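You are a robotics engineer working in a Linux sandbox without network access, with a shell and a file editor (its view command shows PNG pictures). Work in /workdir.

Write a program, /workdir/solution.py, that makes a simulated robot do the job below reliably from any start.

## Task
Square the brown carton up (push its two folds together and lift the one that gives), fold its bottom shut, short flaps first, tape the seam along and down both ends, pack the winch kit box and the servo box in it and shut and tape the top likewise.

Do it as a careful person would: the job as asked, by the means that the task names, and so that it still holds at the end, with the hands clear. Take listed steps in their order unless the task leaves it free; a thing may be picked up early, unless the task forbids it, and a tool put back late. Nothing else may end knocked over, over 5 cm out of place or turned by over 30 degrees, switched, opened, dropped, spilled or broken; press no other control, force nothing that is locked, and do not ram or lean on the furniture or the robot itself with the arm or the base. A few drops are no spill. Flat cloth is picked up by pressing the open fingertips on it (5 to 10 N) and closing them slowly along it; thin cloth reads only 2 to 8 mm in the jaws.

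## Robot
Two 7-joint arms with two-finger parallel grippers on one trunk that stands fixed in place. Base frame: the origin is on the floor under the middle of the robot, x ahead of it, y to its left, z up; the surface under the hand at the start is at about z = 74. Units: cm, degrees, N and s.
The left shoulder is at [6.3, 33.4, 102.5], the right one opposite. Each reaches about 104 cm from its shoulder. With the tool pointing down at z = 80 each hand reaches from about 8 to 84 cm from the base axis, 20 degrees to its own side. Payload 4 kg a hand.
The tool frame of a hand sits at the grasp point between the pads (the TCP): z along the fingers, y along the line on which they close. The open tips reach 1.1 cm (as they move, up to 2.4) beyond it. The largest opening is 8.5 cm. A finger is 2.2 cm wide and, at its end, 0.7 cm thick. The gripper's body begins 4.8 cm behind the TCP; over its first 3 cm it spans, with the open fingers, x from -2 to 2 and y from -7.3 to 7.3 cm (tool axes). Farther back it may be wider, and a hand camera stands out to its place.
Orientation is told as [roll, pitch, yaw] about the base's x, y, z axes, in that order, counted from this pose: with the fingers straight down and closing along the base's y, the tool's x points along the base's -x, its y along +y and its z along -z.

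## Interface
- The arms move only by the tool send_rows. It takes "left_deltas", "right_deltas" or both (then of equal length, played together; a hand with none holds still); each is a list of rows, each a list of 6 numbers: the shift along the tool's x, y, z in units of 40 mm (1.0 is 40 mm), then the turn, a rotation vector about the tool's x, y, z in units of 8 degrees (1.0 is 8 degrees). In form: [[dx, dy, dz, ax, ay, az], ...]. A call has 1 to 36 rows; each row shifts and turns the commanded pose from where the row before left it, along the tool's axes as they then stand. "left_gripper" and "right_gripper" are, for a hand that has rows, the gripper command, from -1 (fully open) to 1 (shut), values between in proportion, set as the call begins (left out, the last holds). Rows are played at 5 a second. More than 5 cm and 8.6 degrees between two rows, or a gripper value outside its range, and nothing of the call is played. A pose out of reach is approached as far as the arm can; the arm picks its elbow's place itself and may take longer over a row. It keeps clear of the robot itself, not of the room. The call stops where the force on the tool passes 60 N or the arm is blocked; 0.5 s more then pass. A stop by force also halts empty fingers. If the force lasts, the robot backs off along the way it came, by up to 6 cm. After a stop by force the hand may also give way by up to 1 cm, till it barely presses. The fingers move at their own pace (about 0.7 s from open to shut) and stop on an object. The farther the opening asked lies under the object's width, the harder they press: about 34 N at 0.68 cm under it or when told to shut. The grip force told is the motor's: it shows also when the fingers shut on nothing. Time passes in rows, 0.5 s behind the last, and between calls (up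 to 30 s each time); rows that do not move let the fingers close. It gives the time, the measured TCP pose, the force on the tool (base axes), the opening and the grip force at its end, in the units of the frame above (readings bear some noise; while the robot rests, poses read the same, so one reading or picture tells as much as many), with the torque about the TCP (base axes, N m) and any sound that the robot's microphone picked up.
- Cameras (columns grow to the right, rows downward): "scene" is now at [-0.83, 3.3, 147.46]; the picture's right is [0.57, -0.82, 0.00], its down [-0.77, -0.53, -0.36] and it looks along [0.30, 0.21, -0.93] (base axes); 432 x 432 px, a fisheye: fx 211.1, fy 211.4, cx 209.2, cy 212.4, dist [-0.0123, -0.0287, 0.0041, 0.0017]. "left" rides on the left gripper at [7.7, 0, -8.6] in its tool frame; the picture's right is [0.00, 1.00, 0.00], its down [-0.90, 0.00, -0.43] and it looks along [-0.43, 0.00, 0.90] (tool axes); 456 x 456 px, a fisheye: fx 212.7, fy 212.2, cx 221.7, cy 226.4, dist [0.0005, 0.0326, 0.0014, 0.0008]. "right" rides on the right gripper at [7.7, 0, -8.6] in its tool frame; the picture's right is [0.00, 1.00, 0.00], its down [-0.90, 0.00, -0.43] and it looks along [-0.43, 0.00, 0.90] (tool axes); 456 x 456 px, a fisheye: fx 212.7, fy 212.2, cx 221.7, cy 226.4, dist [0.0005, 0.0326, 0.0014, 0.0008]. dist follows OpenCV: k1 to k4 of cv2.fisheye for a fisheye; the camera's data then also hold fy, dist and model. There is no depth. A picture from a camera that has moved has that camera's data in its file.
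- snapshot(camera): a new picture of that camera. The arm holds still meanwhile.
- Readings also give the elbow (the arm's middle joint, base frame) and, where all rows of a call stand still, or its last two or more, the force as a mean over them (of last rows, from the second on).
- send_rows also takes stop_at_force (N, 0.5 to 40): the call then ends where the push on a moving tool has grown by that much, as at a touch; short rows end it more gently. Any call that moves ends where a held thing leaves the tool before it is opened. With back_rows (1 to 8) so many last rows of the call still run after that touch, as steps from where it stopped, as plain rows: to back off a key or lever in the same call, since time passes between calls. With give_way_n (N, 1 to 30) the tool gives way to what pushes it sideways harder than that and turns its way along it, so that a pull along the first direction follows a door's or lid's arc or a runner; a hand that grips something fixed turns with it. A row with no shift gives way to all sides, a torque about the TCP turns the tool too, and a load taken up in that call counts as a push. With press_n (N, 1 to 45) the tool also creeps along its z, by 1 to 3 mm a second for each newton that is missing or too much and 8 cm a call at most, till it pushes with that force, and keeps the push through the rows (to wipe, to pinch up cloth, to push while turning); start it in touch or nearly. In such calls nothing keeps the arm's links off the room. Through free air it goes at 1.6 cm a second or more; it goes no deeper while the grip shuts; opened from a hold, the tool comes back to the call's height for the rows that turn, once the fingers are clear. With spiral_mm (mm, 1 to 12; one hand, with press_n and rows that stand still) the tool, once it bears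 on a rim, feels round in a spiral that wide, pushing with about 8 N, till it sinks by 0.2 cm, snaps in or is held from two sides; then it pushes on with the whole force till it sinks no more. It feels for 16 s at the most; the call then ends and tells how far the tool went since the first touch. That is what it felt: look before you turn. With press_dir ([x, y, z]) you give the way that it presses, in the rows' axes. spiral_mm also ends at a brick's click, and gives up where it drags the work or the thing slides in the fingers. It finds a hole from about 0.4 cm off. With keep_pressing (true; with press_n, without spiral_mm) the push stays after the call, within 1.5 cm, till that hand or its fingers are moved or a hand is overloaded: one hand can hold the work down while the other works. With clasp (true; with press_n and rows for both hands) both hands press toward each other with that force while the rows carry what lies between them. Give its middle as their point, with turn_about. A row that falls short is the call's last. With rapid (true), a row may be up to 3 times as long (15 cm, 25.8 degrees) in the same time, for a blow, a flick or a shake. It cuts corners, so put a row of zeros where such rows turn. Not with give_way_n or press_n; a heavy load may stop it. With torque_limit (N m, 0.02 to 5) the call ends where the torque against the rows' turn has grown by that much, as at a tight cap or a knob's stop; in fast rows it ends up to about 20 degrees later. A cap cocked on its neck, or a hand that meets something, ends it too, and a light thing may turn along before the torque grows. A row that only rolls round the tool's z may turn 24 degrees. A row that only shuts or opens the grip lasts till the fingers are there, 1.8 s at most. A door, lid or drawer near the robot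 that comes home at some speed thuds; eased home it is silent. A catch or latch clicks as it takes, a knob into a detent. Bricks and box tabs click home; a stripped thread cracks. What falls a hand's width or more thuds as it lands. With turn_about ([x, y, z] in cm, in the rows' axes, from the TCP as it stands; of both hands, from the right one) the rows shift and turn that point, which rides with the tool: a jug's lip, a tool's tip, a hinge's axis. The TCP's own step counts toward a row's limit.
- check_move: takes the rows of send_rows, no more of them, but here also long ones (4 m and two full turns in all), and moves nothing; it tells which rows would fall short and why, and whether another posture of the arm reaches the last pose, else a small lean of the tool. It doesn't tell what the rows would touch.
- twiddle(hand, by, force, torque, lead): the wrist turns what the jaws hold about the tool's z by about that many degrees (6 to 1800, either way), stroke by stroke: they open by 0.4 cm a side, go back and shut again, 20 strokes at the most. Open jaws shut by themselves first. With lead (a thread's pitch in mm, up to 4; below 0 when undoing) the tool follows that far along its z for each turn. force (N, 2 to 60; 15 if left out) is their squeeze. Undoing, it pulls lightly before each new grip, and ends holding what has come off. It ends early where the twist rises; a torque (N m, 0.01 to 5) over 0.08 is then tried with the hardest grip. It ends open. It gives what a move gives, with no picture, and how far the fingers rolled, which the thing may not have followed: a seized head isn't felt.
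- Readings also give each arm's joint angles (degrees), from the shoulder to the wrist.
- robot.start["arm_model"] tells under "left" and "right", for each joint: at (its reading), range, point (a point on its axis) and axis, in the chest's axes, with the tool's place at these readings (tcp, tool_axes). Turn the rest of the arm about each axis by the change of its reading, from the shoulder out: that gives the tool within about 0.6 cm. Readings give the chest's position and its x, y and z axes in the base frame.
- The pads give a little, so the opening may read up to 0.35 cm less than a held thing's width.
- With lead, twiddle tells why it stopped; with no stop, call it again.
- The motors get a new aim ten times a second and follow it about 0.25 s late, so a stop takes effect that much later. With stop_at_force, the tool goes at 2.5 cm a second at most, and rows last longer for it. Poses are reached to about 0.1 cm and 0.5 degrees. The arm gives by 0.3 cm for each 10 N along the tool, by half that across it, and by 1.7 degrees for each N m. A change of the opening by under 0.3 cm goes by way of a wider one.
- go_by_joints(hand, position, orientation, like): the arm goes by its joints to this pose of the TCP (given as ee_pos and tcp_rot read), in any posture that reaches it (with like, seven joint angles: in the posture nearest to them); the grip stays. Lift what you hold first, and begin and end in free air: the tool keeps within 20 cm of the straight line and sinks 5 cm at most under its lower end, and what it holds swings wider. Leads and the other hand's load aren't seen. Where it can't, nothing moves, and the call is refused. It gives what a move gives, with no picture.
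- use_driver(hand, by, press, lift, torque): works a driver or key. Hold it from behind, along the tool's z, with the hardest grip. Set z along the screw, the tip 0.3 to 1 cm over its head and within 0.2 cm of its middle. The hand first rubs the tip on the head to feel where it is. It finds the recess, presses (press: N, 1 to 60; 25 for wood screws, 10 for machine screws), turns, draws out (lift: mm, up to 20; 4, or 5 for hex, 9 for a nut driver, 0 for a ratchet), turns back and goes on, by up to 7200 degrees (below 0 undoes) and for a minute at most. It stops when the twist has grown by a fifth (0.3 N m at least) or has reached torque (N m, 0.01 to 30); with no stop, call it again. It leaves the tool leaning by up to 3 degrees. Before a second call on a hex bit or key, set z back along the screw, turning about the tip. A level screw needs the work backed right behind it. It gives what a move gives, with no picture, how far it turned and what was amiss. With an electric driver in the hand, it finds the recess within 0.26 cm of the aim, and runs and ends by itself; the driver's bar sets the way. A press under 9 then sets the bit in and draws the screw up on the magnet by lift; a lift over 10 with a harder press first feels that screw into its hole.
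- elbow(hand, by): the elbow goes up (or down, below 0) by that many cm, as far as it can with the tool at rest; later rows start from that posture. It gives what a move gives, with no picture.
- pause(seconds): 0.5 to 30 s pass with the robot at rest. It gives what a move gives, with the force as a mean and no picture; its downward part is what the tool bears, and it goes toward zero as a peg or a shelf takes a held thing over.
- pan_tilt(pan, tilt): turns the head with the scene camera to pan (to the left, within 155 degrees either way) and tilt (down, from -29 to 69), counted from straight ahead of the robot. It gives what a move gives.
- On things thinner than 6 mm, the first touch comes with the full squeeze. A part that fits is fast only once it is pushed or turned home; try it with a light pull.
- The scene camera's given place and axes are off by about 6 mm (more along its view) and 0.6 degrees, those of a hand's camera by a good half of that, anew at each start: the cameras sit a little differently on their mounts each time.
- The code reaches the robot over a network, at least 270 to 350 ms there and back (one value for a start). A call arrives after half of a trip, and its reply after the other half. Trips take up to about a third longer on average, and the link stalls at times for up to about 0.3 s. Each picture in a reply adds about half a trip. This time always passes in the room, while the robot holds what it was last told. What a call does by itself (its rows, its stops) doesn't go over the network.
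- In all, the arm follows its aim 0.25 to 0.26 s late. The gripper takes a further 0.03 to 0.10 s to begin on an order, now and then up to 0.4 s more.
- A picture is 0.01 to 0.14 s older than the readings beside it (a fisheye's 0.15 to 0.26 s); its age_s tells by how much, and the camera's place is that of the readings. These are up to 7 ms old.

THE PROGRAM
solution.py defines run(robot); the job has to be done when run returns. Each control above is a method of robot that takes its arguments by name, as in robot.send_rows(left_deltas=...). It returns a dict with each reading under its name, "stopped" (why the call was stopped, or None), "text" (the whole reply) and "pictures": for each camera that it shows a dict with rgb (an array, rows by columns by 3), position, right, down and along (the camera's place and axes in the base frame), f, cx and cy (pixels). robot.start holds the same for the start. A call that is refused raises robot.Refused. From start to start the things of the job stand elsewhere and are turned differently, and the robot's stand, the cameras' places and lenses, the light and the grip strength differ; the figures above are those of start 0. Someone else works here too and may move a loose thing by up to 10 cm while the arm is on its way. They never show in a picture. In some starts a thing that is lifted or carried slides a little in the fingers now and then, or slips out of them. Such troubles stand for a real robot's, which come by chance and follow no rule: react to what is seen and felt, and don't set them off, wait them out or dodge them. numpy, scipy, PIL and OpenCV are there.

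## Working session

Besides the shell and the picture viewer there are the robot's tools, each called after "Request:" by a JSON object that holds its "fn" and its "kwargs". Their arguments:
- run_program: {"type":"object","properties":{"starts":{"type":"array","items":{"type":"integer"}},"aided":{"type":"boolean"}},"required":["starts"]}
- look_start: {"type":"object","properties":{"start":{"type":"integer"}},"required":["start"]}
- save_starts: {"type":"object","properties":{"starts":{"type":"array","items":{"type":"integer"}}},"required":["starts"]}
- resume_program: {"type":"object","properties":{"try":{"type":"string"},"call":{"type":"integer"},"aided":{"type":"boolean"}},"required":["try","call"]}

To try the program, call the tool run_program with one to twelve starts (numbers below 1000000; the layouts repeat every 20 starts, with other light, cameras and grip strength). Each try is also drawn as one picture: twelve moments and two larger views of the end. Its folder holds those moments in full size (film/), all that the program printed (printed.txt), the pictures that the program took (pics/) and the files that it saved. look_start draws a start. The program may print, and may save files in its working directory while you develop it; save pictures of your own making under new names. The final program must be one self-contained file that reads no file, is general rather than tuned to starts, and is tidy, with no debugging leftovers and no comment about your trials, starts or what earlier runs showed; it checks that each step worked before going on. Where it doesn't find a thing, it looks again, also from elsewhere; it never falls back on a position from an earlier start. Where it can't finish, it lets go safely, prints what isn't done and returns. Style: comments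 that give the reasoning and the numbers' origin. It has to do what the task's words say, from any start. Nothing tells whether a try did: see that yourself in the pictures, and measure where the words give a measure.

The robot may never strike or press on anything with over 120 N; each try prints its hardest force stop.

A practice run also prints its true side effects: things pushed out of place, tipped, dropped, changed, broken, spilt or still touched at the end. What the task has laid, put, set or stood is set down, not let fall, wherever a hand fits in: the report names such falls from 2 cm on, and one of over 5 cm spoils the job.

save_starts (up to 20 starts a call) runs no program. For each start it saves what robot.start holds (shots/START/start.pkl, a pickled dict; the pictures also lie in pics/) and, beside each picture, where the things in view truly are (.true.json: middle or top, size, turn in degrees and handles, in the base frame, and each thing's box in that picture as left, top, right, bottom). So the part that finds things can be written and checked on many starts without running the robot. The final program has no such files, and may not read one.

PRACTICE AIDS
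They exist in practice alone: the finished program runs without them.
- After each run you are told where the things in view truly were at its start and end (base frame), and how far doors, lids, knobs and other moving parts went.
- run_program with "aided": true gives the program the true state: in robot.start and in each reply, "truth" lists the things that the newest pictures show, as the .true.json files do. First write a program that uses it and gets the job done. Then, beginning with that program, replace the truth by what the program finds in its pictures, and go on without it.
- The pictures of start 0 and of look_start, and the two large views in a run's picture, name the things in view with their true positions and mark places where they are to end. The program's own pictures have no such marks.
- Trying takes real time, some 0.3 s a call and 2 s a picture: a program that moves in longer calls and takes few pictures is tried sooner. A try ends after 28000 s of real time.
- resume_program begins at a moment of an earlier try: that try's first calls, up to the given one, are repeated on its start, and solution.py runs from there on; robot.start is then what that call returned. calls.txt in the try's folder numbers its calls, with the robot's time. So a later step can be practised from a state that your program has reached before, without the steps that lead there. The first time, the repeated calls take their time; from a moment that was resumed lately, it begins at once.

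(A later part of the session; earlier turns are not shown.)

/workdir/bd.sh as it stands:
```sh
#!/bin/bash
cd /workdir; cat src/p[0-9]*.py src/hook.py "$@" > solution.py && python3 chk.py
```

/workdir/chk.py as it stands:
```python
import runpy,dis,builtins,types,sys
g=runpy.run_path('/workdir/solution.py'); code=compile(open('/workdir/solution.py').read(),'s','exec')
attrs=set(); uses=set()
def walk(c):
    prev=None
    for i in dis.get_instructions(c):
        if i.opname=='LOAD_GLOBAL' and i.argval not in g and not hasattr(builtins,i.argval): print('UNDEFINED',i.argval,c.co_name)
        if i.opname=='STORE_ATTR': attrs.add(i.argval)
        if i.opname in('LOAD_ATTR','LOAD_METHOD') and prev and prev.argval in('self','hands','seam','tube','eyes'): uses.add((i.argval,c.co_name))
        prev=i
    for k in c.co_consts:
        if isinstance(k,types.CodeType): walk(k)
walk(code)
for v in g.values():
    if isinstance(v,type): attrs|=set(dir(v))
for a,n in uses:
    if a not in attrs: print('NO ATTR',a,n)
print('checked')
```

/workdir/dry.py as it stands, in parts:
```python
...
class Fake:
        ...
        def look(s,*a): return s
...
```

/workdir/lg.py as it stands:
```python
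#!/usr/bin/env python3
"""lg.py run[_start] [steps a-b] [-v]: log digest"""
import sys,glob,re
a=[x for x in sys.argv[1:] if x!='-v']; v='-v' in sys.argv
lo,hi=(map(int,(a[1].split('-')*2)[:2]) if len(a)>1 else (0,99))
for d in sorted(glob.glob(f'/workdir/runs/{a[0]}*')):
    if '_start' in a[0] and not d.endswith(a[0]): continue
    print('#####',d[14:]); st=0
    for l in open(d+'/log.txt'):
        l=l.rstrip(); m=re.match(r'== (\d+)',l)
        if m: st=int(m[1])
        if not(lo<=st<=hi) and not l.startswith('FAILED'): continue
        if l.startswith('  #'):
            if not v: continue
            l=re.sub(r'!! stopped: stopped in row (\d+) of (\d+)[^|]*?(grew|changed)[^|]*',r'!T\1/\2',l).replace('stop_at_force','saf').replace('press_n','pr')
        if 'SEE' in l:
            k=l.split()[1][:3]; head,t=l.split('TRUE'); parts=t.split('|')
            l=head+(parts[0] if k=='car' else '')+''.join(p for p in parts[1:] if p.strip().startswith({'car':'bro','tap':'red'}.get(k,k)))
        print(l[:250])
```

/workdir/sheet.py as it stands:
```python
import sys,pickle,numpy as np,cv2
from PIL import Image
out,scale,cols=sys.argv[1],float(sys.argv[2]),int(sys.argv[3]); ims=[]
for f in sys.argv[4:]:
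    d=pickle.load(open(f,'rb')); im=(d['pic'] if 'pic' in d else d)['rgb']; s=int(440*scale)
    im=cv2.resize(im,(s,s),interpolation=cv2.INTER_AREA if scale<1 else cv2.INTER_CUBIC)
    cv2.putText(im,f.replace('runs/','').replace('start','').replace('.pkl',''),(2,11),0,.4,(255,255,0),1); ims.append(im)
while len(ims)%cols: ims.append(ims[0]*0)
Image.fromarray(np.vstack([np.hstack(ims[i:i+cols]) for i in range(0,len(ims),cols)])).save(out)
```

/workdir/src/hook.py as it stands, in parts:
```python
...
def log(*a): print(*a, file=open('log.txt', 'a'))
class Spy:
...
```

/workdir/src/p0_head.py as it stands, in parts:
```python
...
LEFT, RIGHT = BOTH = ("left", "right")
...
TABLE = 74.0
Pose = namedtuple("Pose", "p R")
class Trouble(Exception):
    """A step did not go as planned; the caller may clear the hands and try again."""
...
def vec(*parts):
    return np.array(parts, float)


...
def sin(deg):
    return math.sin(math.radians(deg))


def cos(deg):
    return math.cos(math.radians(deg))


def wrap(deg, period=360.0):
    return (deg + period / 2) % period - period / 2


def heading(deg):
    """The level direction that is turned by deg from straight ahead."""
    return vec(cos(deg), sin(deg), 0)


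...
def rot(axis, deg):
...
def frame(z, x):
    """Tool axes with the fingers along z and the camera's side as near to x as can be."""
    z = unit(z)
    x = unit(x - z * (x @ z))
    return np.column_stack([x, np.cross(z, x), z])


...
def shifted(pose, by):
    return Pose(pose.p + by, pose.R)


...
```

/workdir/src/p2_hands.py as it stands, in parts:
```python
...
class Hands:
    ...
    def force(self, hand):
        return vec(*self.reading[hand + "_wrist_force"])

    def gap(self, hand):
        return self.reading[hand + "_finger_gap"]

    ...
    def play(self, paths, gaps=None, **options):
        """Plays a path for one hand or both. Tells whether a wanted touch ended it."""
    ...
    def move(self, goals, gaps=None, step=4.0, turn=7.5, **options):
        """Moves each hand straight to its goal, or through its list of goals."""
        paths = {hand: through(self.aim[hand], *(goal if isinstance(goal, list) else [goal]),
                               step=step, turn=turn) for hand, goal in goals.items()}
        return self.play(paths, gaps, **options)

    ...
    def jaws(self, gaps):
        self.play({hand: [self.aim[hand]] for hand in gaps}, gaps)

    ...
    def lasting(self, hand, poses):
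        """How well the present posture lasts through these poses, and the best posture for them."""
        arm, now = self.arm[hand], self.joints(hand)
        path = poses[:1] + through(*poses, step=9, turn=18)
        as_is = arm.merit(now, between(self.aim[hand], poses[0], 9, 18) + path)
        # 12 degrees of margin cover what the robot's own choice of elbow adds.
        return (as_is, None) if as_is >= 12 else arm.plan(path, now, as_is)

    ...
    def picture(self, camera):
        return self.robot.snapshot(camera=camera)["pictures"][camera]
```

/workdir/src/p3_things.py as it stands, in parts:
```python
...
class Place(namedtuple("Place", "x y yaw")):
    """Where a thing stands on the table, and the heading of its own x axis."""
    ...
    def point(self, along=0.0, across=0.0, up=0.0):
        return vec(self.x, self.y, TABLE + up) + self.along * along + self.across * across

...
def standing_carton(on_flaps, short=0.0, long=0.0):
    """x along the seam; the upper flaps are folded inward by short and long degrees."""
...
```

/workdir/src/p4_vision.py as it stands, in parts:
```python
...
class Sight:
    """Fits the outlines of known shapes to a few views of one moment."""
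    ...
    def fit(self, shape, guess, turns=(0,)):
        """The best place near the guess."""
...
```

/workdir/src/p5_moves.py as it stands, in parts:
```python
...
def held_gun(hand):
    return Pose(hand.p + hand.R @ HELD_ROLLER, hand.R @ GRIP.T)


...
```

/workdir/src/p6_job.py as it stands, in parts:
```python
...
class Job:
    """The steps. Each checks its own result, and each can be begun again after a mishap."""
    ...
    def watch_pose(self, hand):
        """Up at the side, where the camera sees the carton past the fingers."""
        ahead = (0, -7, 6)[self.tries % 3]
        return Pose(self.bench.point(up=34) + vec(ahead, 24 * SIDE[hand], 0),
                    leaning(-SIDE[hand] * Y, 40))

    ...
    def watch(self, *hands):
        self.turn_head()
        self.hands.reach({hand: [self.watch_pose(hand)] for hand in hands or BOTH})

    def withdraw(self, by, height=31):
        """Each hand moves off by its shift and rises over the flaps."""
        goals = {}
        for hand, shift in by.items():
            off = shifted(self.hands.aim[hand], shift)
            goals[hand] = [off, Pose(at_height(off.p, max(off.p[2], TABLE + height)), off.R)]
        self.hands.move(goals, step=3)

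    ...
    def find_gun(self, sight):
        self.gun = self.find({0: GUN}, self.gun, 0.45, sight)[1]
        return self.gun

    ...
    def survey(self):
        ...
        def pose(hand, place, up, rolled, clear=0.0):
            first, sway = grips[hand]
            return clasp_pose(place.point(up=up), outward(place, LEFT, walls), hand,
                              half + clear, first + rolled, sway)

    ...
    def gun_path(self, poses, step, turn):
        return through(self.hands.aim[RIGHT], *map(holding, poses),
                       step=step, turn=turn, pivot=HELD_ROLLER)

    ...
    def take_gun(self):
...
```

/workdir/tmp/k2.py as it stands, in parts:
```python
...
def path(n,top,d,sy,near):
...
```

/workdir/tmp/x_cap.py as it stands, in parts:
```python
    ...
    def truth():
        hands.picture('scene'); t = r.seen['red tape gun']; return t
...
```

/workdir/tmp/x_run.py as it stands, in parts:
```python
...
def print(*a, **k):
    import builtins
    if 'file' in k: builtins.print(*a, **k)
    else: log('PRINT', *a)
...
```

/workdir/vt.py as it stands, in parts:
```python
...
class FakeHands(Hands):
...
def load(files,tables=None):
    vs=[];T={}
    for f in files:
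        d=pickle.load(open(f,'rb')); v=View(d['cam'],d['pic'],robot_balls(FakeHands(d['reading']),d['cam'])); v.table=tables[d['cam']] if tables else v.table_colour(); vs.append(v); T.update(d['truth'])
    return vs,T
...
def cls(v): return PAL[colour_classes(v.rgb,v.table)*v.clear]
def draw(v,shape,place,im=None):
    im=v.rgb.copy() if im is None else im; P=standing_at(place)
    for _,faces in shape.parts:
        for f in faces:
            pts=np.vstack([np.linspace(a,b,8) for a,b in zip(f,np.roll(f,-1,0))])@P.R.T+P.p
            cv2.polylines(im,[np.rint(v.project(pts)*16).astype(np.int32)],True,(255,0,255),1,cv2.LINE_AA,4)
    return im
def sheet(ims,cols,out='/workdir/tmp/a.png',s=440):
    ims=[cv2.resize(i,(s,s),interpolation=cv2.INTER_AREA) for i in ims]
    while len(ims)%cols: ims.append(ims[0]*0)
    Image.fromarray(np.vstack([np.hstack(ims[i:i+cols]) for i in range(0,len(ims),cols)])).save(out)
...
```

```bash
cd /workdir && d=runs/064_start26; ls $d | grep s15 | tail -14 | tr '\n' ' '; ./lg.py 064_start26 15-15 -v | sed -E 's/ q\[[^]]*\]//g; s/; the commanded.*//' | tail -28 | cut -c1-220; ./zoomv.py tmp/z.png 30 420 3 58,-25,78 $(ls $d/v5[3-9]*_s15_*.pkl | tail -6)
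```

```text
v494_s15_scene.pkl v495_s15_left.pkl v499_s15_right.pkl v526_s15_right.pkl v536_s15_scene.pkl v537_s15_left.pkl v538_s15_right.pkl v540_s15_scene.pkl v541_s15_right.pkl v543_s15_scene.pkl v544_s15_right.pkl v547_s15_scene.pkl v548_s15_left.pkl v549_s15_right.pkl   #522 1219s send3 pr=5 R[23.2,-16.6,95.4] F[0.5,0.2,-4.9] g2.23
  #523 1221s send2 pr=5 R[24.6,-16.5,96.3] F[-6.2,-0.8,-1.7] g2.23 !! heard: snap
  #524 1223s send8  R[22.2,-16.7,103.9] F[-0.5,0.6,-3.8] g2.23
  #525 1226s send12  R[34.3,-15.8,113.0] F[-0.3,0.3,-4.5] g2.18
  #527 1228s send12  L[45.1,-8.0,86.5] F[0.6,0.1,-0.1] g7.03 !! stopped in row 3 (left hand): the held thing left the tool
  #528 1232s send12  L[44.0,1.8,98.7] F[0.1,0.2,0.4] g7.03
  #529 1237s send24  L[51.1,10.1,107.9] F[0.1,0.3,0.4] g7.03
  #530 1242s send20  R[49.0,-38.6,109.7] F[-0.4,0.0,-3.8] g2.18
  #531 1244s send9  R[47.9,-38.5,97.0] F[-1.2,-0.3,0.7] g0.0 !! heard: thud | stopped in row 7 (right hand): the held thing left the tool
PRINT Trouble: the load slipped out of the hand.
  #532 1246s send3  L[51.1,12.6,111.0] F[-0.2,0.4,1.1] g7.03
  #533 1248s send5  R[48.1,-42.5,104.9] F[-0.4,-0.5,-0.2] g0.0
  #534 1249s pan_
  #535 1252s send11  L[45.1,10.1,108.0] F[-0.2,0.0,-0.8] g7.03 R[44.8,-38.0,108.2] F[0.3,0.1,-0.8] g0.0
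  #536 look backT=90 backW=91 frontT=90 leftT=92 leftW=89 rightT=94 rightW=89 | bro [46.9, -21.6, 79.2] y-174 t90
  SEE#538 carton [90] 46.01,-13.89,5.6 f0.71 f0.90 t0.4   backT=90 backW=91 frontT=90 leftT=92 leftW=89 rightT=94 rightW=89  bro [46.9, -21.6, 79.2] y-174 t90 
  #539 1258s send13  R[42.6,-54.7,93.4] F[0.4,0.4,-0.1] g5.49
  #540 look backT=90 backW=91 frontT=90 leftT=92 leftW=89 rightT=94 rightW=89 | bro [46.9, -21.6, 79.2] y-174 t90
  SEE#541 tape gun [0] 64.39,-20.83,253.2 f-0.91 f0.64 s0.64 t1.1   red [64.2, -21.2, 76.9] y-106 t0
  #542 1266s send15  R[64.4,-15.7,93.5] F[-0.2,0.0,0.4] g5.49
  #543 look backT=90 backW=91 frontB=90 frontT=90 leftT=92 leftW=89 rightT=94 rightW=89 | bro [46.9, -21.6, 79.2] y-174 t90
  SEE#544 tape gun [0] 64.12,-21.30,254.6 f0.77 t0.2   red [64.2, -21.2, 76.9] y-106 t0
  #545 1268s send3  R[63.8,-15.8,82.6] F[0.3,-0.6,-0.3] g5.49
  #546 1270s send11 saf=5 R[63.8,-16.0,82.2] F[0.0,-0.3,0.0] g5.49 !! stopped in row 3 (right hand): the force on the tool changed by as much as was asked
PRINT Trouble: a finger met the tape gun.
FAILED tape the top
  #547 look backT=90 backW=91 frontT=90 leftT=92 leftW=89 rightW=89 | bro [46.9, -21.6, 79.2] y-174 t90
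backB=90 backT=90 backW=91 frontB=90 frontT=90 leftB=92 leftT=92 leftW=89 rightB=90 rightT=94 rightW=89 | bro [46.9, -21.6, 79.2] y-174 t90 | red [64.2, -21.2, 76.9] y-106 t0 | win [45.4, -14.3, 76.5] y-84 t0 | ser [45.5
```

View /workdir/tmp/z.png

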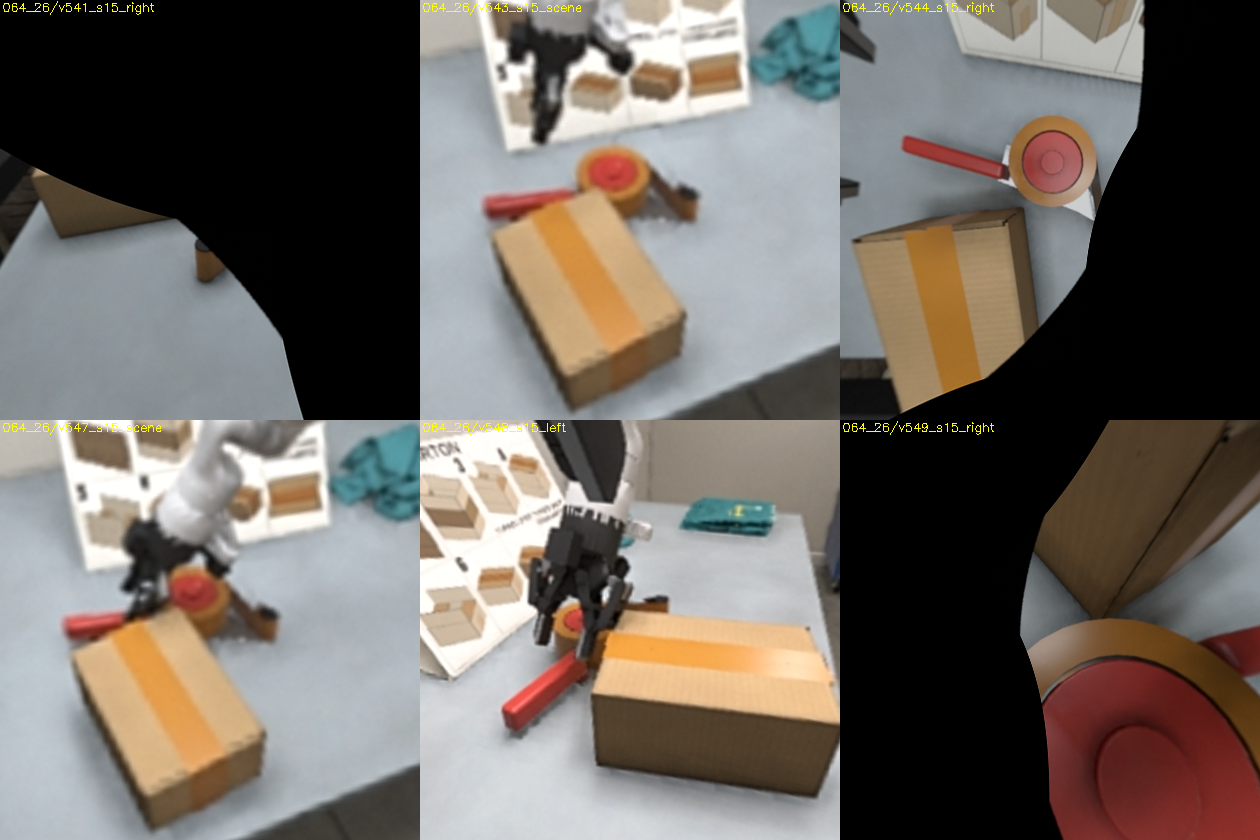

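```bash
cd /workdir && d=runs/064_start26; ls $d | grep -E "s(15|06)_right" | tr '\n' ' '; python3 sheet.py tmp/z.png 0.7 4 $d/v360_s15_right.pkl $d/v388_s15_right.pkl $d/v430_s15_right.pkl $d/v45[5-9]_s15_right.pkl $d/v490_s15_right.pkl $d/v499_s15_right.pkl $d/v526_s15_right.pkl 2>&1 | tail -1; grep -h SWAP runs/064_start*/log.txt | tr '\n' ' '
```

```text
v141_s06_right.pkl v145_s06_right.pkl v158_s06_right.pkl v184_s06_right.pkl v198_s06_right.pkl v343_s15_right.pkl v347_s15_right.pkl v360_s15_right.pkl v388_s15_right.pkl v402_s15_right.pkl v409_s15_right.pkl v413_s15_right.pkl v417_s15_right.pkl v430_s15_right.pkl v457_s15_right.pkl v471_s15_right.pkl v478_s15_right.pkl v482_s15_right.pkl v486_s15_right.pkl v499_s15_right.pkl v526_s15_right.pkl v538_s15_right.pkl v541_s15_right.pkl v544_s15_right.pkl v549_s15_right.pkl FileNotFoundError: [Errno 2] No such file or directory: 'runs/064_start26/v490_s15_right.pkl'
  SWAP 0.03   SWAP 0.02   SWAP 0.03   SWAP 0.03   SWAP 0.03   SWAP 0.05   SWAP 0.03   SWAP 0.05   SWAP 0.05   SWAP 0.10   SWAP 0.14   SWAP 0.12   SWAP 0.13   SWAP 0.02   SWAP 0.04 
```

```bash
cd /workdir && d=runs/064_start26; python3 sheet.py tmp/z.png 0.7 4 $d/v417_s15_right.pkl $d/v430_s15_right.pkl $d/v457_s15_right.pkl $d/v388_s15_right.pkl $d/v486_s15_right.pkl $d/v499_s15_right.pkl $d/v526_s15_right.pkl $d/v184_s06_right.pkl
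```

```text
(no output)
```

View /workdir/tmp/z.png

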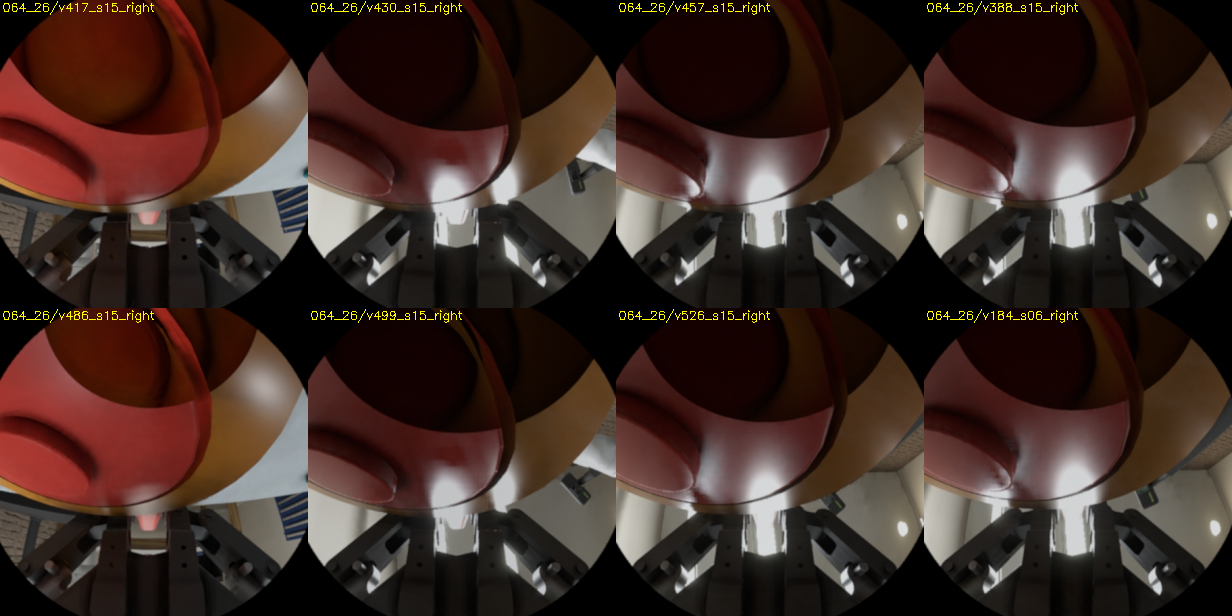

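```bash
cd /workdir
./lg.py 064_start34 11-12 -v | sed -E 's/ q\[[^]]*\]//g; s/; the commanded.*//' | grep -v " look " | cut -c1-200; grep -h PRINT runs/0{59,60,61,62,63,64}*/log.txt | sort | uniq -c | sort -rn
```

```text
##### 064_start34
== 11 turn the short flaps toward the hands call 222 t=547
  #223 553s send14  R[44.5,-21.2,100.8] F[0.2,-0.3,-0.9] g5.46
  SEE#226 carton [standing] 43.49,-12.93,3.0 f0.76 t0.2   backB=90 backT=-4 backW=92 frontB=90 frontT=-4 leftB=91 leftW=88 rightB=90 rightW=88  bro [44.2, -21.5, 79.2] y-179 t90 
  #227 556s send2  R[44.2,-21.4,94.9] F[-0.6,0.3,0.8] g5.46
  #228 560s send12 saf=4 R[44.3,-21.4,89.1] F[-0.6,-0.7,1.2] g5.46
  #229 561s send1  R[44.3,-21.4,89.2] F[0.8,-1.6,0.0] g0.37
  #230 568s send30  R[36.4,-14.1,89.1] F[-0.6,-1.1,5.1] g0.4
  #231 570s send1  R[36.4,-14.1,89.1] F[-0.3,-0.4,-0.1] g4.02
  #232 572s send6  R[36.5,-14.2,105.0] F[-1.1,-0.3,0.1] g4.02
  #233 574s send7  L[44.0,9.9,108.0] F[0.1,1.0,-0.2] g6.28 R[43.9,-37.8,107.8] F[0.6,0.1,1.2] g4.02
  SEE#236 carton [standing] 44.40,-13.47,-84.7 f0.74 t0.3   backT=-4 backW=92 leftB=91 leftW=88 rightB=90 rightW=88  bro [36.4, -14.0, 79.2] y92 t90 
== 12 fold the top's short flaps call 236 t=574
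  #237 580s go_b0  L[42.9,2.6,101.0] F[-0.2,0.0,-0.2] g6.28
  #238 582s send3  L[42.9,2.7,101.0] F[0.4,-0.2,0.5] g0.0 R[46.0,-29.6,101.0] F[-0.7,-0.6,-0.2] g0.0
  SEE#241 carton [standing] 44.56,-13.31,-93.9 f0.76 t0.2   backT=-4 backW=92 leftB=91 leftW=88 rightB=90 rightW=88  bro [36.4, -14.0, 79.2] y92 t90 
PRINT Trouble: the carton has been moved.
  #242 585s send3  L[42.7,4.0,105.1] F[0.1,0.5,0.0] g0.0
  #243 586s send3  R[46.1,-31.0,105.0] F[-0.2,0.9,0.4] g0.0
  #244 588s pan_
  #245 590s send3  L[37.1,10.0,108.0] F[0.0,-0.7,-0.3] g0.0 R[37.1,-38.1,108.0] F[0.4,0.2,0.2] g0.0
  SEE#248 carton [standing] 44.80,-13.55,-88.2 f0.77 t0.2   backT=-4 backW=92 frontB=90 leftB=91 leftW=88 rightB=90 rightW=88  bro [36.4, -14.0, 79.2] y92 t90 
  #249 594s send4  L[44.0,2.7,100.9] F[-0.2,0.1,-0.8] g0.0 R[45.2,-29.5,101.0] F[0.0,0.3,0.4] g0.0
  SEE#252 carton [standing] 43.91,-13.38,-86.3 f0.74 t0.2   backT=-4 backW=92 leftB=91 leftW=88 rightB=90 rightW=88  bro [36.4, -14.0, 79.2] y92 t90 
  #253 599s send5  L[44.4,2.6,92.0] F[-0.1,-1.0,0.3] g0.0 R[45.3,-29.7,92.0] F[-0.1,-0.1,0.7] g0.0
  #254 608s send36 saf=14 L[44.5,-4.9,81.6] F[0.3,-2.9,1.6] g0.0 R[45.1,-22.4,81.5] F[-0.5,3.6,1.1] g0.0
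  #255 609s send1 saf=14 L[44.5,-4.5,81.4] F[-0.2,-2.7,1.8] g0.0 R[45.1,-22.8,81.4] F[-0.4,3.5,1.4] g0.0
  #256 613s send10  L[44.8,-7.1,86.0] F[0.1,0.1,1.0] g0.0 R[45.0,-20.1,86.1] F[0.2,1.3,0.2] g0.0
  #257 616s send8  L[44.7,-3.9,104.9] F[-0.1,-0.4,0.1] g0.0 R[45.2,-23.0,105.0] F[-0.7,-1.1,0.3] g0.0
  #258 618s send5  L[36.9,10.0,108.0] F[0.9,0.1,-0.4] g0.0 R[37.0,-38.0,107.8] F[0.6,-0.5,0.5] g0.0
  SEE#261 carton [95] 44.28,-13.65,-88.0 f0.61 f0.84 t0.5   backT=-4 backW=92 leftB=91 leftT=94 leftW=88 rightB=90 rightT=92 rightW=88  bro [36.4, -14.0, 79.2] y92 t90 
FAILED tape the top
     11 PRINT Trouble: the strip of tape is not whole.
      5 PRINT Trouble: the load slipped out of the hand.
      3 PRINT Trouble: the right hand fell 9 cm short.
      3 PRINT Trouble: the right hand fell 41 cm short.
      3 PRINT Trouble: the carton has been moved.
      2 PRINT Trouble: the right hand fell 10 cm short.
      1 PRINT Trouble: the servo box is not in the fingers.
      1 PRINT Trouble: the right hand fell 8 cm short.
      1 PRINT Trouble: the right hand fell 7 cm short.
      1 PRINT Trouble: the right hand fell 4 cm short.
      1 PRINT Trouble: the right hand fell 38 cm short.
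      1 PRINT Trouble: the right hand cannot reach [ 34.  -3. 102.].
      1 PRINT Trouble: the carton sprang back to 74 degrees.
      1 PRINT Trouble: a finger met the winch kit box.
      1 PRINT Trouble: a finger met the tape gun.grep: runs/062*/log.txt: No such file or directory
```

```bash
cd /workdir && cat > verr.py <<'EOF'
#!/usr/bin/env python3
"""verr.py RUN: errors of the standing carton's estimates per step"""
import sys,glob,re,numpy as np
for d in sorted(glob.glob(f'runs/{sys.argv[1]}*')):
    step=0; out={}
    for l in open(d+'/log.txt'):
        m=re.match(r'== (\d+)',l)
        if m: step=int(m[1])
        m=re.match(r'\s*SEE#(\d+) carton \[(\w+)\] ([-\d.]+),([-\d.]+),([-\d.]+)(.*?) t[\d.]+ .*bro \[([-\d.]+), ([-\d.]+), ([-\d.]+)\] y([-\d]+) t(\d+)',l)
        if m and int(m[11])>80:
            yaw=float(m[10]); z=float(m[9]); sg=-1 if z<82 else 1
            c=np.array([float(m[7]),float(m[8])])+7.67*np.array([np.cos(np.radians(yaw+90*sg)),np.sin(np.radians(yaw+90*sg))])
            e=np.array([float(m[3]),float(m[4])])-c; ey=(float(m[5])-yaw+90)%180-90
            out.setdefault(step,[]).append(f'{e[0]:+.1f},{e[1]:+.1f},{ey:+.0f}({max(map(float,re.findall(r"[-0-9.]+",m[6]))):.2f})')
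    print(d)
    for s,v in out.items(): print(' ',s,' '.join(v[:5]))
EOF
python3 verr.py 064; cat vt.py
```

```text
runs/064_start15
  2 +0.1,-0.5,+3(0.90)
  3 +0.2,-0.4,+3(0.88) +0.1,-0.1,+1(0.90)
  4 +0.2,-0.4,-0(0.90) +0.5,+0.3,-2(0.93)
  5 +0.5,+0.2,-1(0.94) +0.3,+0.2,+0(0.93)
  6 +0.9,-0.1,-1(0.94) +0.2,+0.3,+0(0.93)
  7 +0.1,+0.2,-1(0.94) +0.0,+0.2,+0(0.87)
  8 -0.1,+0.3,-2(0.89) -0.1,+0.2,+1(0.86)
  9 +0.3,+0.4,+0(0.86) -0.1,+0.3,+1(0.85)
  10 +0.2,+0.4,+1(0.86) -0.2,+0.2,+2(0.85)
  11 -0.2,+0.8,+1(0.79) +0.2,+0.3,+1(0.75)
  12 +0.0,+0.4,-1(0.78) +0.2,+0.5,+0(0.83)
  13 +0.4,+0.1,+2(0.87) -0.4,+0.2,-0(0.89)
  14 -0.2,+0.1,-1(0.90) -0.3,+0.4,+1(0.88)
  15 -0.7,+0.2,+1(0.91) +0.1,-0.0,-0(0.89) -0.2,+0.2,+2(0.88) -0.1,+0.2,+1(0.88) +0.0,-0.0,-0(0.92)
runs/064_start26
  2 -0.3,-0.7,+1(0.89)
  3 -0.2,-0.8,+0(0.88) -0.1,+0.0,+0(0.90)
  4 -0.0,-0.3,+0(0.90) +0.0,+0.2,-3(0.92)
  5 -0.1,+0.2,-2(0.92) -0.1,+0.2,-1(0.92)
  6 +0.6,-0.0,-1(0.92) -0.2,+0.2,-1(0.94)
  7 -0.2,+0.1,-1(0.94) -0.5,+0.1,+0(0.89)
  8 -0.6,+0.1,+0(0.89) -0.5,+0.1,+0(0.86)
  9 -0.5,+0.4,+0(0.86) -0.6,+0.1,-0(0.87)
  10 -0.4,+0.2,-0(0.84) -0.4,+0.2,-0(0.84) -0.3,+0.4,+1(0.84) -0.4,+0.1,-0(0.84)
  11 -0.4,+0.8,+0(0.77) -0.4,+0.2,-0(0.75)
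  12 -0.3,+0.1,-1(0.75) +0.0,+0.4,-0(0.85)
  13 -0.0,+0.2,-0(0.88) -0.6,+0.1,+1(0.88)
  14 -0.5,+0.1,+0(0.90) -0.4,+0.1,+0(0.89)
  15 -0.5,+0.1,+0(0.92) +0.2,-0.0,-1(0.87) -0.3,+0.1,+1(0.89) -0.2,+0.1,-0(0.89) -0.3,+0.1,-1(0.88)
runs/064_start34
  2 -0.0,-0.7,+3(0.88)
  3 +0.1,-0.4,+1(0.86) +0.0,-0.2,-0(0.88)
  4 +0.0,-0.6,-0(0.90) +0.2,+0.2,+0(0.92)
  5 +0.4,+0.1,+0(0.90) +0.3,+0.2,-1(0.91)
  6 +1.1,+0.0,-1(0.94) +0.3,+0.1,+0(0.92)
  7 +0.3,+0.0,-1(0.93) -0.1,+0.2,+1(0.87)
  8 +0.0,+0.1,-0(0.89) -0.1,+0.2,+2(0.84)
  9 +0.2,+0.6,+1(0.88) -0.0,+0.2,+1(0.85)
  10 +0.2,+0.6,+1(0.87) +0.0,+0.1,+1(0.84)
  11 -0.6,+0.9,+2(0.76) +0.3,+0.3,+3(0.74)
  12 +0.5,+0.4,-6(0.76) +0.7,+0.2,-0(0.77) -0.2,+0.4,+2(0.74) +0.2,+0.1,+0(0.84)
  13 +0.6,+0.1,+3(0.87) -0.3,+0.1,+3(0.88)
  14 -0.4,+0.0,+0(0.89) -0.4,-0.0,+1(0.88)
  15 -0.7,-0.1,+1(0.91) -0.1,-0.0,-1(0.87) -0.3,+0.0,+2(0.88) -0.1,+0.0,+2(0.88) -0.3,-0.2,-0(0.88)
runs/064_start4
  2 +0.1,-0.3,+0(0.90)
  3 +0.1,-0.3,+1(0.89) +0.1,+0.0,-0(0.91)
  4 -0.0,-0.4,-0(0.92) +0.5,+0.2,-1(0.93)
  5 +0.3,+0.2,-1(0.93) +0.3,+0.3,-1(0.92)
  6 +0.8,-0.2,-0(0.93) +0.4,+0.2,-2(0.94)
  7 +0.2,+0.2,-2(0.94) -0.1,+0.2,+0(0.89)
  8 +0.1,+0.2,-0(0.91) -0.1,+0.2,+1(0.87)
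  9 -0.1,+0.0,+1(0.87) -0.0,+0.1,+1(0.87) -0.4,+0.2,+1(0.87) -0.4,+0.2,+2(0.87) -0.1,+0.2,+1(0.87)
"""offline vision test helpers"""
import sys,pickle,glob,time,types
import numpy as np,cv2
from PIL import Image
src=''.join(open(f).read() for f in sorted(glob.glob('/workdir/src/p[0-9]*.py')))+open('/workdir/src/hook.py').read()
exec(compile(src,'sol','exec'))
class FakeHands(Hands):
    def __init__(s,reading): s.reading=reading; s.arm={h:Arm(ARM0,h) for h in BOTH}
def load(files,tables=None):
    vs=[];T={}
    for f in files:
        d=pickle.load(open(f,'rb')); v=View(d['cam'],d['pic'],robot_balls(FakeHands(d['reading']),d['cam'])); v.table=tables[d['cam']] if tables else v.table_colour(); vs.append(v); T.update(d['truth'])
    return vs,T
PAL=np.array([[255,0,255],[128,128,128],[255,255,255],[80,80,80],[30,30,30],[200,140,60],[255,0,0],[0,200,0],[0,0,255],[0,180,180]],np.uint8)
def cls(v): return PAL[colour_classes(v.rgb,v.table)*v.clear]
def draw(v,shape,place,im=None):
    im=v.rgb.copy() if im is None else im; P=standing_at(place)
    for _,faces in shape.parts:
        for f in faces:
            pts=np.vstack([np.linspace(a,b,8) for a,b in zip(f,np.roll(f,-1,0))])@P.R.T+P.p
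            cv2.polylines(im,[np.rint(v.project(pts)*16).astype(np.int32)],True,(255,0,255),1,cv2.LINE_AA,4)
    return im
def sheet(ims,cols,out='/workdir/tmp/a.png',s=440):
    ims=[cv2.resize(i,(s,s),interpolation=cv2.INTER_AREA) for i in ims]
    while len(ims)%cols: ims.append(ims[0]*0)
    Image.fromarray(np.vstack([np.hstack(ims[i:i+cols]) for i in range(0,len(ims),cols)])).save(out)
def flat_truth(T):
    t=T['brown carton inside']; yaw=t['yaw']; ef=heading(yaw+90); el=np.cross(Z,ef); c=vec(*t['top'])+ef*4.5-el*7.5
    return Place(c[0],c[1],yaw)
def tp(t): return Place(*t['centre'][:2],t['yaw'])
def err(p,t,per=360): return f"{p.x-t.x:5.2f} {p.y-t.y:5.2f} {wrap(p.yaw-t.yaw,per):5.1f}"
```

```bash
cd /workdir && cat > tmp/t1.py <<'EOF'
import sys; sys.path.insert(0,'/workdir')
from vt import *
d='runs/064_start34/'
st=pickle.load(open(d+'state12.pkl','rb')); err_,tab=st['eyes']
def get(ns):
    vs,T=load([glob.glob(d+f'v{n}_*')[0] for n in ns],tab)
    for v,n in zip(vs,ns):
        r=pickle.load(open(glob.glob(d+f'v{n}_*')[0],'rb'))['reading']
        v.position+= (FakeHands(r).pose(v.camera).R if v.camera!='scene' else np.eye(3))@err_[v.camera]
    return vs
ims=[]
for ns in ((239,240,241),(234,235,236)):
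    vs=get(ns)
    for fl in (-11,-5,0):
        sh=standing_carton(False,0,fl); f=Sight(vs).fit(sh,Place(44,-13.7,-88)); print(fl,f)
    ims+=[draw(v,standing_carton(False,0,-5),Place(44.07,-13.73,-88),cls(v)) for v in vs]
sheet(ims,3)
EOF
python3 tmp/t1.py
```

```text
-11 Fit(place=Place(x=np.float64(44.48770166298268), y=np.float64(-13.284024617154515), yaw=np.float64(-94.21999167383863)), share=np.float64(0.7622248544375924), evidence=np.float64(0.34840209606406036))
-5 Fit(place=Place(x=np.float64(44.190192134028784), y=np.float64(-13.232208692729854), yaw=np.float64(-89.93013684120598)), share=np.float64(0.8157731433091634), evidence=np.float64(0.3630879488172376))
0 Fit(place=Place(x=np.float64(44.210531829398306), y=np.float64(-13.294554647378394), yaw=np.float64(-88.11661309622093)), share=np.float64(0.8633853597294494), evidence=np.float64(0.37187045326240786))
-11 Fit(place=Place(x=np.float64(44.40133152645286), y=np.float64(-13.432470737405335), yaw=np.float64(-86.01785194708116)), share=np.float64(0.7354248110728595), evidence=np.float64(0.29693133015277984))
-5 Fit(place=Place(x=np.float64(44.32128659693424), y=np.float64(-13.302935063416465), yaw=np.float64(-86.93423689652725)), share=np.float64(0.80060023062157), evidence=np.float64(0.3119018789267275))
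0 Fit(place=Place(x=np.float64(44.27770412999161), y=np.float64(-13.313380578259157), yaw=np.float64(-88.04192982205457)), share=np.float64(0.8497692542700469), evidence=np.float64(0.320580302799368))
```

View /workdir/tmp/a.png

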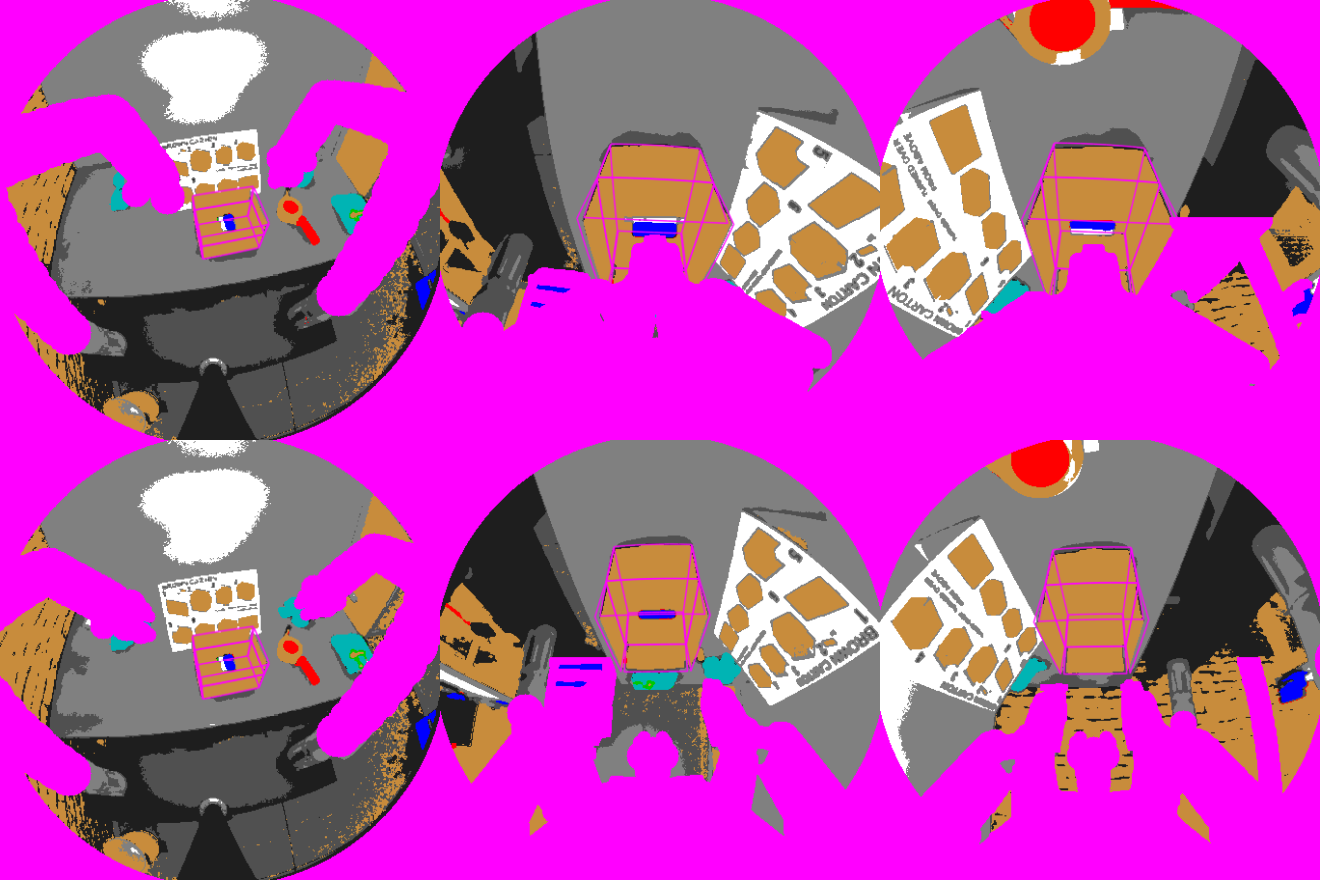

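```bash
cd /workdir && python3 - <<'EOF'
import pickle
d=pickle.load(open('runs/064_start26/v544_s15_right.pkl','rb'))
for k in ('red tape gun','carton leaflet'): print(d['truth'].get(k))
d=pickle.load(open('runs/064_start26/v499_s15_right.pkl','rb'));print(d['truth'].get('red tape gun'))
d=pickle.load(open('runs/064_start26/v494_s15_scene.pkl','rb'));print(d['truth'].get('red tape gun'))
EOF
grep -B3 "carton has been moved" runs/059*/log.txt runs/063*/log.txt | grep SEE | cut -c1-230; python3 - <<'EOF'
import json,glob
for s in range(20):
    T={}
    for f in glob.glob(f'/workdir/shots/{s}/pics/*.true.json'):
        j=json.load(open(f)); j=j['things'] if isinstance(j,dict) else j
        T.update({t['name']:t for t in j})
    print(s,' | '.join(f"{n.split()[-1][:6]} {t.get('centre',t.get('top'))[:2]} {t.get('yaw','')}" for n,t in T.items() if not n.startswith('brown carton ')))
EOF
```

```text
{'name': 'red tape gun', 'centre': [64.2, -21.2, 76.9], 'size': [30.7, 12.5, 5.8], 'yaw': -106.0, 'tilt': 0, 'foot_top_z': [74.0, 79.8], 'handles': [[65.1, -11.8, 76.9]]}
{'name': 'carton leaflet', 'centre': [85.9, -34.8, 87.3], 'size': [42.0, 19.3, 26.5], 'yaw': -98.0, 'tilt': 0, 'foot_top_z': [74.0, 100.5]}
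{'name': 'red tape gun', 'centre': [64.2, -11.9, 108.3], 'size': [30.7, 12.5, 5.8], 'yaw': -11.0, 'tilt': 89, 'foot_top_z': [92.5, 124.1], 'handles': [[61.8, -12.0, 117.5]]}
{'name': 'red tape gun', 'centre': [64.2, -11.9, 108.3], 'size': [30.7, 12.5, 5.8], 'yaw': -11.0, 'tilt': 89, 'foot_top_z': [92.5, 124.1], 'handles': [[61.8, -12.0, 117.5]]}
runs/059_start26/log.txt-  SEE#227 carton [90] 21.43,-2.99,-21.7 f0.47 f0.59 f0.59 s0.59 f0.64 s0.64 t1.9  TRUE backB=90 backT=8 backW=93 frontB=90 leftB=94 leftW=87 rightB=91 rightW=87 | bro [14.5, -3.3, 75.5] y-90 t41 | win [52.
runs/059_start26/log.txt-  SEE#240 carton [90] 19.84,-2.06,94.6 f0.42 f0.54 f0.59 s0.59 f0.64 s0.64 t2.2  TRUE backB=89 backT=8 backW=93 frontB=89 leftB=94 leftW=87 rightB=91 rightW=87 | bro [14.6, -3.3, 75.4] y-90 t41 | win [52.3
0 carton [58.1, 0.0] -113.0 | box [68.1, 20.4] -49.0 | box [49.6, 26.9] -49.0 | t-shir [85.1, 33.1]  | gun [54.3, -36.1] -14.0
1 carton [47.6, 2.1] -105.0 | box [38.6, 22.6] 123.0 | box [59.7, 21.8] 121.0 | t-shir [80.1, 33.1] 
2 carton [49.7, -8.7] -98.0 | box [59.0, 20.4] 9.0 | box [64.3, 9.2] -25.0 | gun [53.1, -48.4] 10.0 | t-shir [85.1, 23.2]  | leafle [88.2, -25.4] -91.0
3 carton [50.9, -20.9] -94.0 | box [44.1, 13.5] 13.0 | box [63.0, 11.5] -165.0 | gun [54.0, -55.6] 20.0
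4 carton [39.5, -11.0] -90.0 | box [34.7, 18.0] -5.0 | box [46.9, 9.5] -21.0 | t-shir [70.1, 23.2]  | leafle [67.5, -18.5] -90.0 | gun [40.5, -51.5] 0.0
5 carton [44.7, 0.0] -77.0 | box [33.9, 19.9] 39.0 | box [47.8, 33.0] -143.0 | leafle [77.2, -11.8] -83.0 | gun [43.3, -35.1] 14.0 | t-shir [75.1, 33.1] 
6 box [40.1, 3.4] -172.0 | box [41.7, 13.4] 92.0 | gun [47.4, -53.1] 0.0 | leafle [83.2, -34.8] -97.0
7 carton [46.2, -6.5] -103.0 | box [44.0, 14.3] 142.0 | box [59.4, 15.9] 103.0 | leafle [79.8, -26.2] -86.0 | gun [48.9, -51.4] 5.0 | t-shir [80.1, 23.2] 
8 carton [49.6, 1.4] -94.0 | box [33.9, 28.1] -65.0 | box [55.6, 27.3] -74.0 | leafle [78.7, -9.9] -107.0 | t-shir [75.1, 33.2]  | gun [45.5, -45.9] 18.0
9 carton [49.3, -5.7] -89.0 | box [34.0, 11.0] -11.0 | box [42.3, 20.9] 145.0 | t-shir [75.1, 28.2]  | gun [44.6, -47.5] 24.0 | leafle [78.7, -16.4] -85.0
10 carton [35.5, -1.2] -66.0 | box [38.3, 20.2] -20.0 | box [42.9, 33.4] -145.0 | leafle [68.3, -6.6] -76.0 | t-shir [70.1, 33.2]  | gun [43.5, -43.2] -4.0
11 carton [49.5, -6.0] -90.0 | box [44.1, 12.8] 60.0 | box [62.6, 25.0] 70.0 | leafle [77.5, -13.5] -90.0 | t-shir [80.1, 28.2]  | gun [50.5, -46.4] 0.0
12 carton [45.1, -6.7] -95.0 | box [37.9, 28.0] 30.0 | box [63.9, 11.1] 85.0 | leafle [82.1, -16.5] -84.0 | gun [48.0, -48.9] 14.0 | t-shir [80.1, 28.1] 
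13 box [52.3, 29.1] 7.0 | box [53.9, 15.2] 19.0 | t-shir [80.1, 28.1] 
14 carton [43.9, -7.1] -89.0 | box [36.8, 18.1] 114.0 | box [49.4, 14.5] -34.0 | leafle [70.9, -12.9] -84.0 | gun [46.9, -45.5] 10.0 | t-shir [75.1, 28.2] 
15 box [32.4, -7.8] 12.0 | box [48.7, -4.5] 142.0 | gun [45.6, -65.6] 5.0 | leafle [73.7, -33.7] -87.0 | t-shir [75.4, -75.6] 
16 carton [49.2, -21.7] -79.0 | box [43.6, 2.1] -170.0 | box [61.0, 5.8] -33.0 | gun [47.3, -55.2] -1.0 | leafle [80.3, -29.5] -101.0 | t-shir [80.1, 13.2] 
17 carton [47.3, -1.3] -87.0 | box [42.7, 25.1] -82.0 | box [55.1, 17.3] 2.0 | leafle [77.7, -10.1] -99.0 | t-shir [80.1, 33.1]  | gun [53.7, -43.4] 4.0
18 carton [38.5, -9.9] -95.0 | box [45.1, 20.6] -33.0 | box [42.9, 7.8] -40.0 | t-shir [70.1, 23.2]  | leafle [69.9, -16.6] -74.0 | gun [42.9, -56.1] 13.0
19 carton [53.6, -9.3] -101.0 | box [56.6, 8.6] -167.0 | box [48.2, 18.3] -152.0 | gun [57.4, -50.5] -1.0 | leafle [88.7, -24.4] -81.0 | t-shir [85.1, 23.2] 
```

```bash
cd /workdir && cat > tmp/x_drop.py <<'EOF'
TAIL = vec(-13.4, -1.7, 2.9)
def gun_truth(r):
    t = r.truth['red tape gun']; c = np.array(t['centre']); h = np.array(t['handles'][0])
    return t, c, h
def fetch(job, r, gun, flipped, home):
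    hands = job.hands
    tail = gun.point(TAIL[0], TAIL[1] * (-1 if flipped else 1), 2.9)
    reach = 15.3 - TAIL[0]
    def arc(tail, along, R, angles, extra=0):
        return [Pose(tail + along * reach * (1 - cos(a)) + Z * ((reach + extra) * sin(a) - 2.9 * (1 - cos(a))), R) for a in angles]
    turn = wrap(home.yaw - gun.yaw + 180 * flipped)
    def plan(sign):
        R = frame(-Z, sign * gun.along); R2 = rot(Z, turn) @ R
        up = arc(tail, gun.along, R, range(0, 91, 10), 2.0)
        down = arc(home.point(*TAIL), home.along, R2, range(90, -1, -5))
        return [shifted(up[0], 12 * Z)] + up + [shifted(down[0], 2 * Z)] + down
    sign = max((1, -1), key=lambda s: hands.lasting(RIGHT, plan(s))[0])
    P = plan(sign)
    log('  sign', sign, 'merit', hands.lasting(RIGHT, P)[0], 'turn', turn)
    hands.reach({RIGHT: P}, {RIGHT: 5})
    hands.move({RIGHT: shifted(P[1], 5 * Z)})
    if hands.move({RIGHT: P[1]}, step=0.5, stop_at_force=5): raise Trouble('met')
    hands.jaws({RIGHT: 1.85}); hands.loaded.add(RIGHT)
    log('  grip', hands.gap(RIGHT), hands.reading['right_grip_force'])
    hands.move({RIGHT: P[2:11]}, step=2)
    hands.picture('scene'); log('  hang', r.truth['red tape gun'], hands.pose(RIGHT).p, hands.force(RIGHT))
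    hands.move({RIGHT: P[11]}, step=2, turn=5)
    hands.picture('scene'); log('  over', r.truth['red tape gun'], hands.pose(RIGHT).p, hands.force(RIGHT))
    hands.move({RIGHT: P[12:]}, step=2)
    log('  down', hands.force(RIGHT))
    hands.loaded.clear(); hands.jaws({RIGHT: 5}); job.withdraw({RIGHT: 5 * Z}, 22)

def run(robot):
    r = Spy(robot); r.verbose = False
    job = Job(r); H = job.hands
    job.survey(); job.carton = job.bench._replace(yaw=6)
    rng = np.random.default_rng(int(abs(job.gun.x * 1000)))
    try:
      for k in range(5):
        r.tag = f'd{k}'
        steer = job.steer; calls = []
        def fake(poses, *a, **kw):
            calls.append(poses)
            if len(calls) == 1: return steer(poses, *a, **kw)
        job.steer = fake
        job.take_gun(); job.steer = steer
        path = job.gun_path(calls[1], 3.0, 6.0)
        n = int(rng.integers(1, len(path) + 1))
        H.play({RIGHT: path[:n]})
        z = held_gun(H.pose(RIGHT)).p[2] - TABLE
        H.loaded.clear(); H.jaws({RIGHT: 6}); job.withdraw({RIGHT: -4 * H.pose(RIGHT).R[:, 2]}); job.watch(RIGHT)
        H.reach({LEFT: [job.watch_pose(LEFT)]})
        job.eyes.look()
        t, c, h = gun_truth(r)
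        log(k, f'DROP row {n}/{len(path)} roller z {z:.0f}', t)
        if 20 < t['tilt'] < 160 or c[2] < 70: break
        side = np.cross(heading(t['yaw']), h - c)[2]
        fetch(job, r, Place(c[0], c[1], t['yaw']), side > 0, job.gun_home)
        job.watch(RIGHT); r.tag = f'e{k}'; s = job.eyes.look('scene', RIGHT)
        log('  RESULT', r.truth['red tape gun'], job.gun_home)
        job.gun = job.gun_home; job.find_gun(s)
    except Trouble as e: log('TROUBLE', e)
EOF
./bd.sh tmp/x_drop.py
```

```text
checked
```

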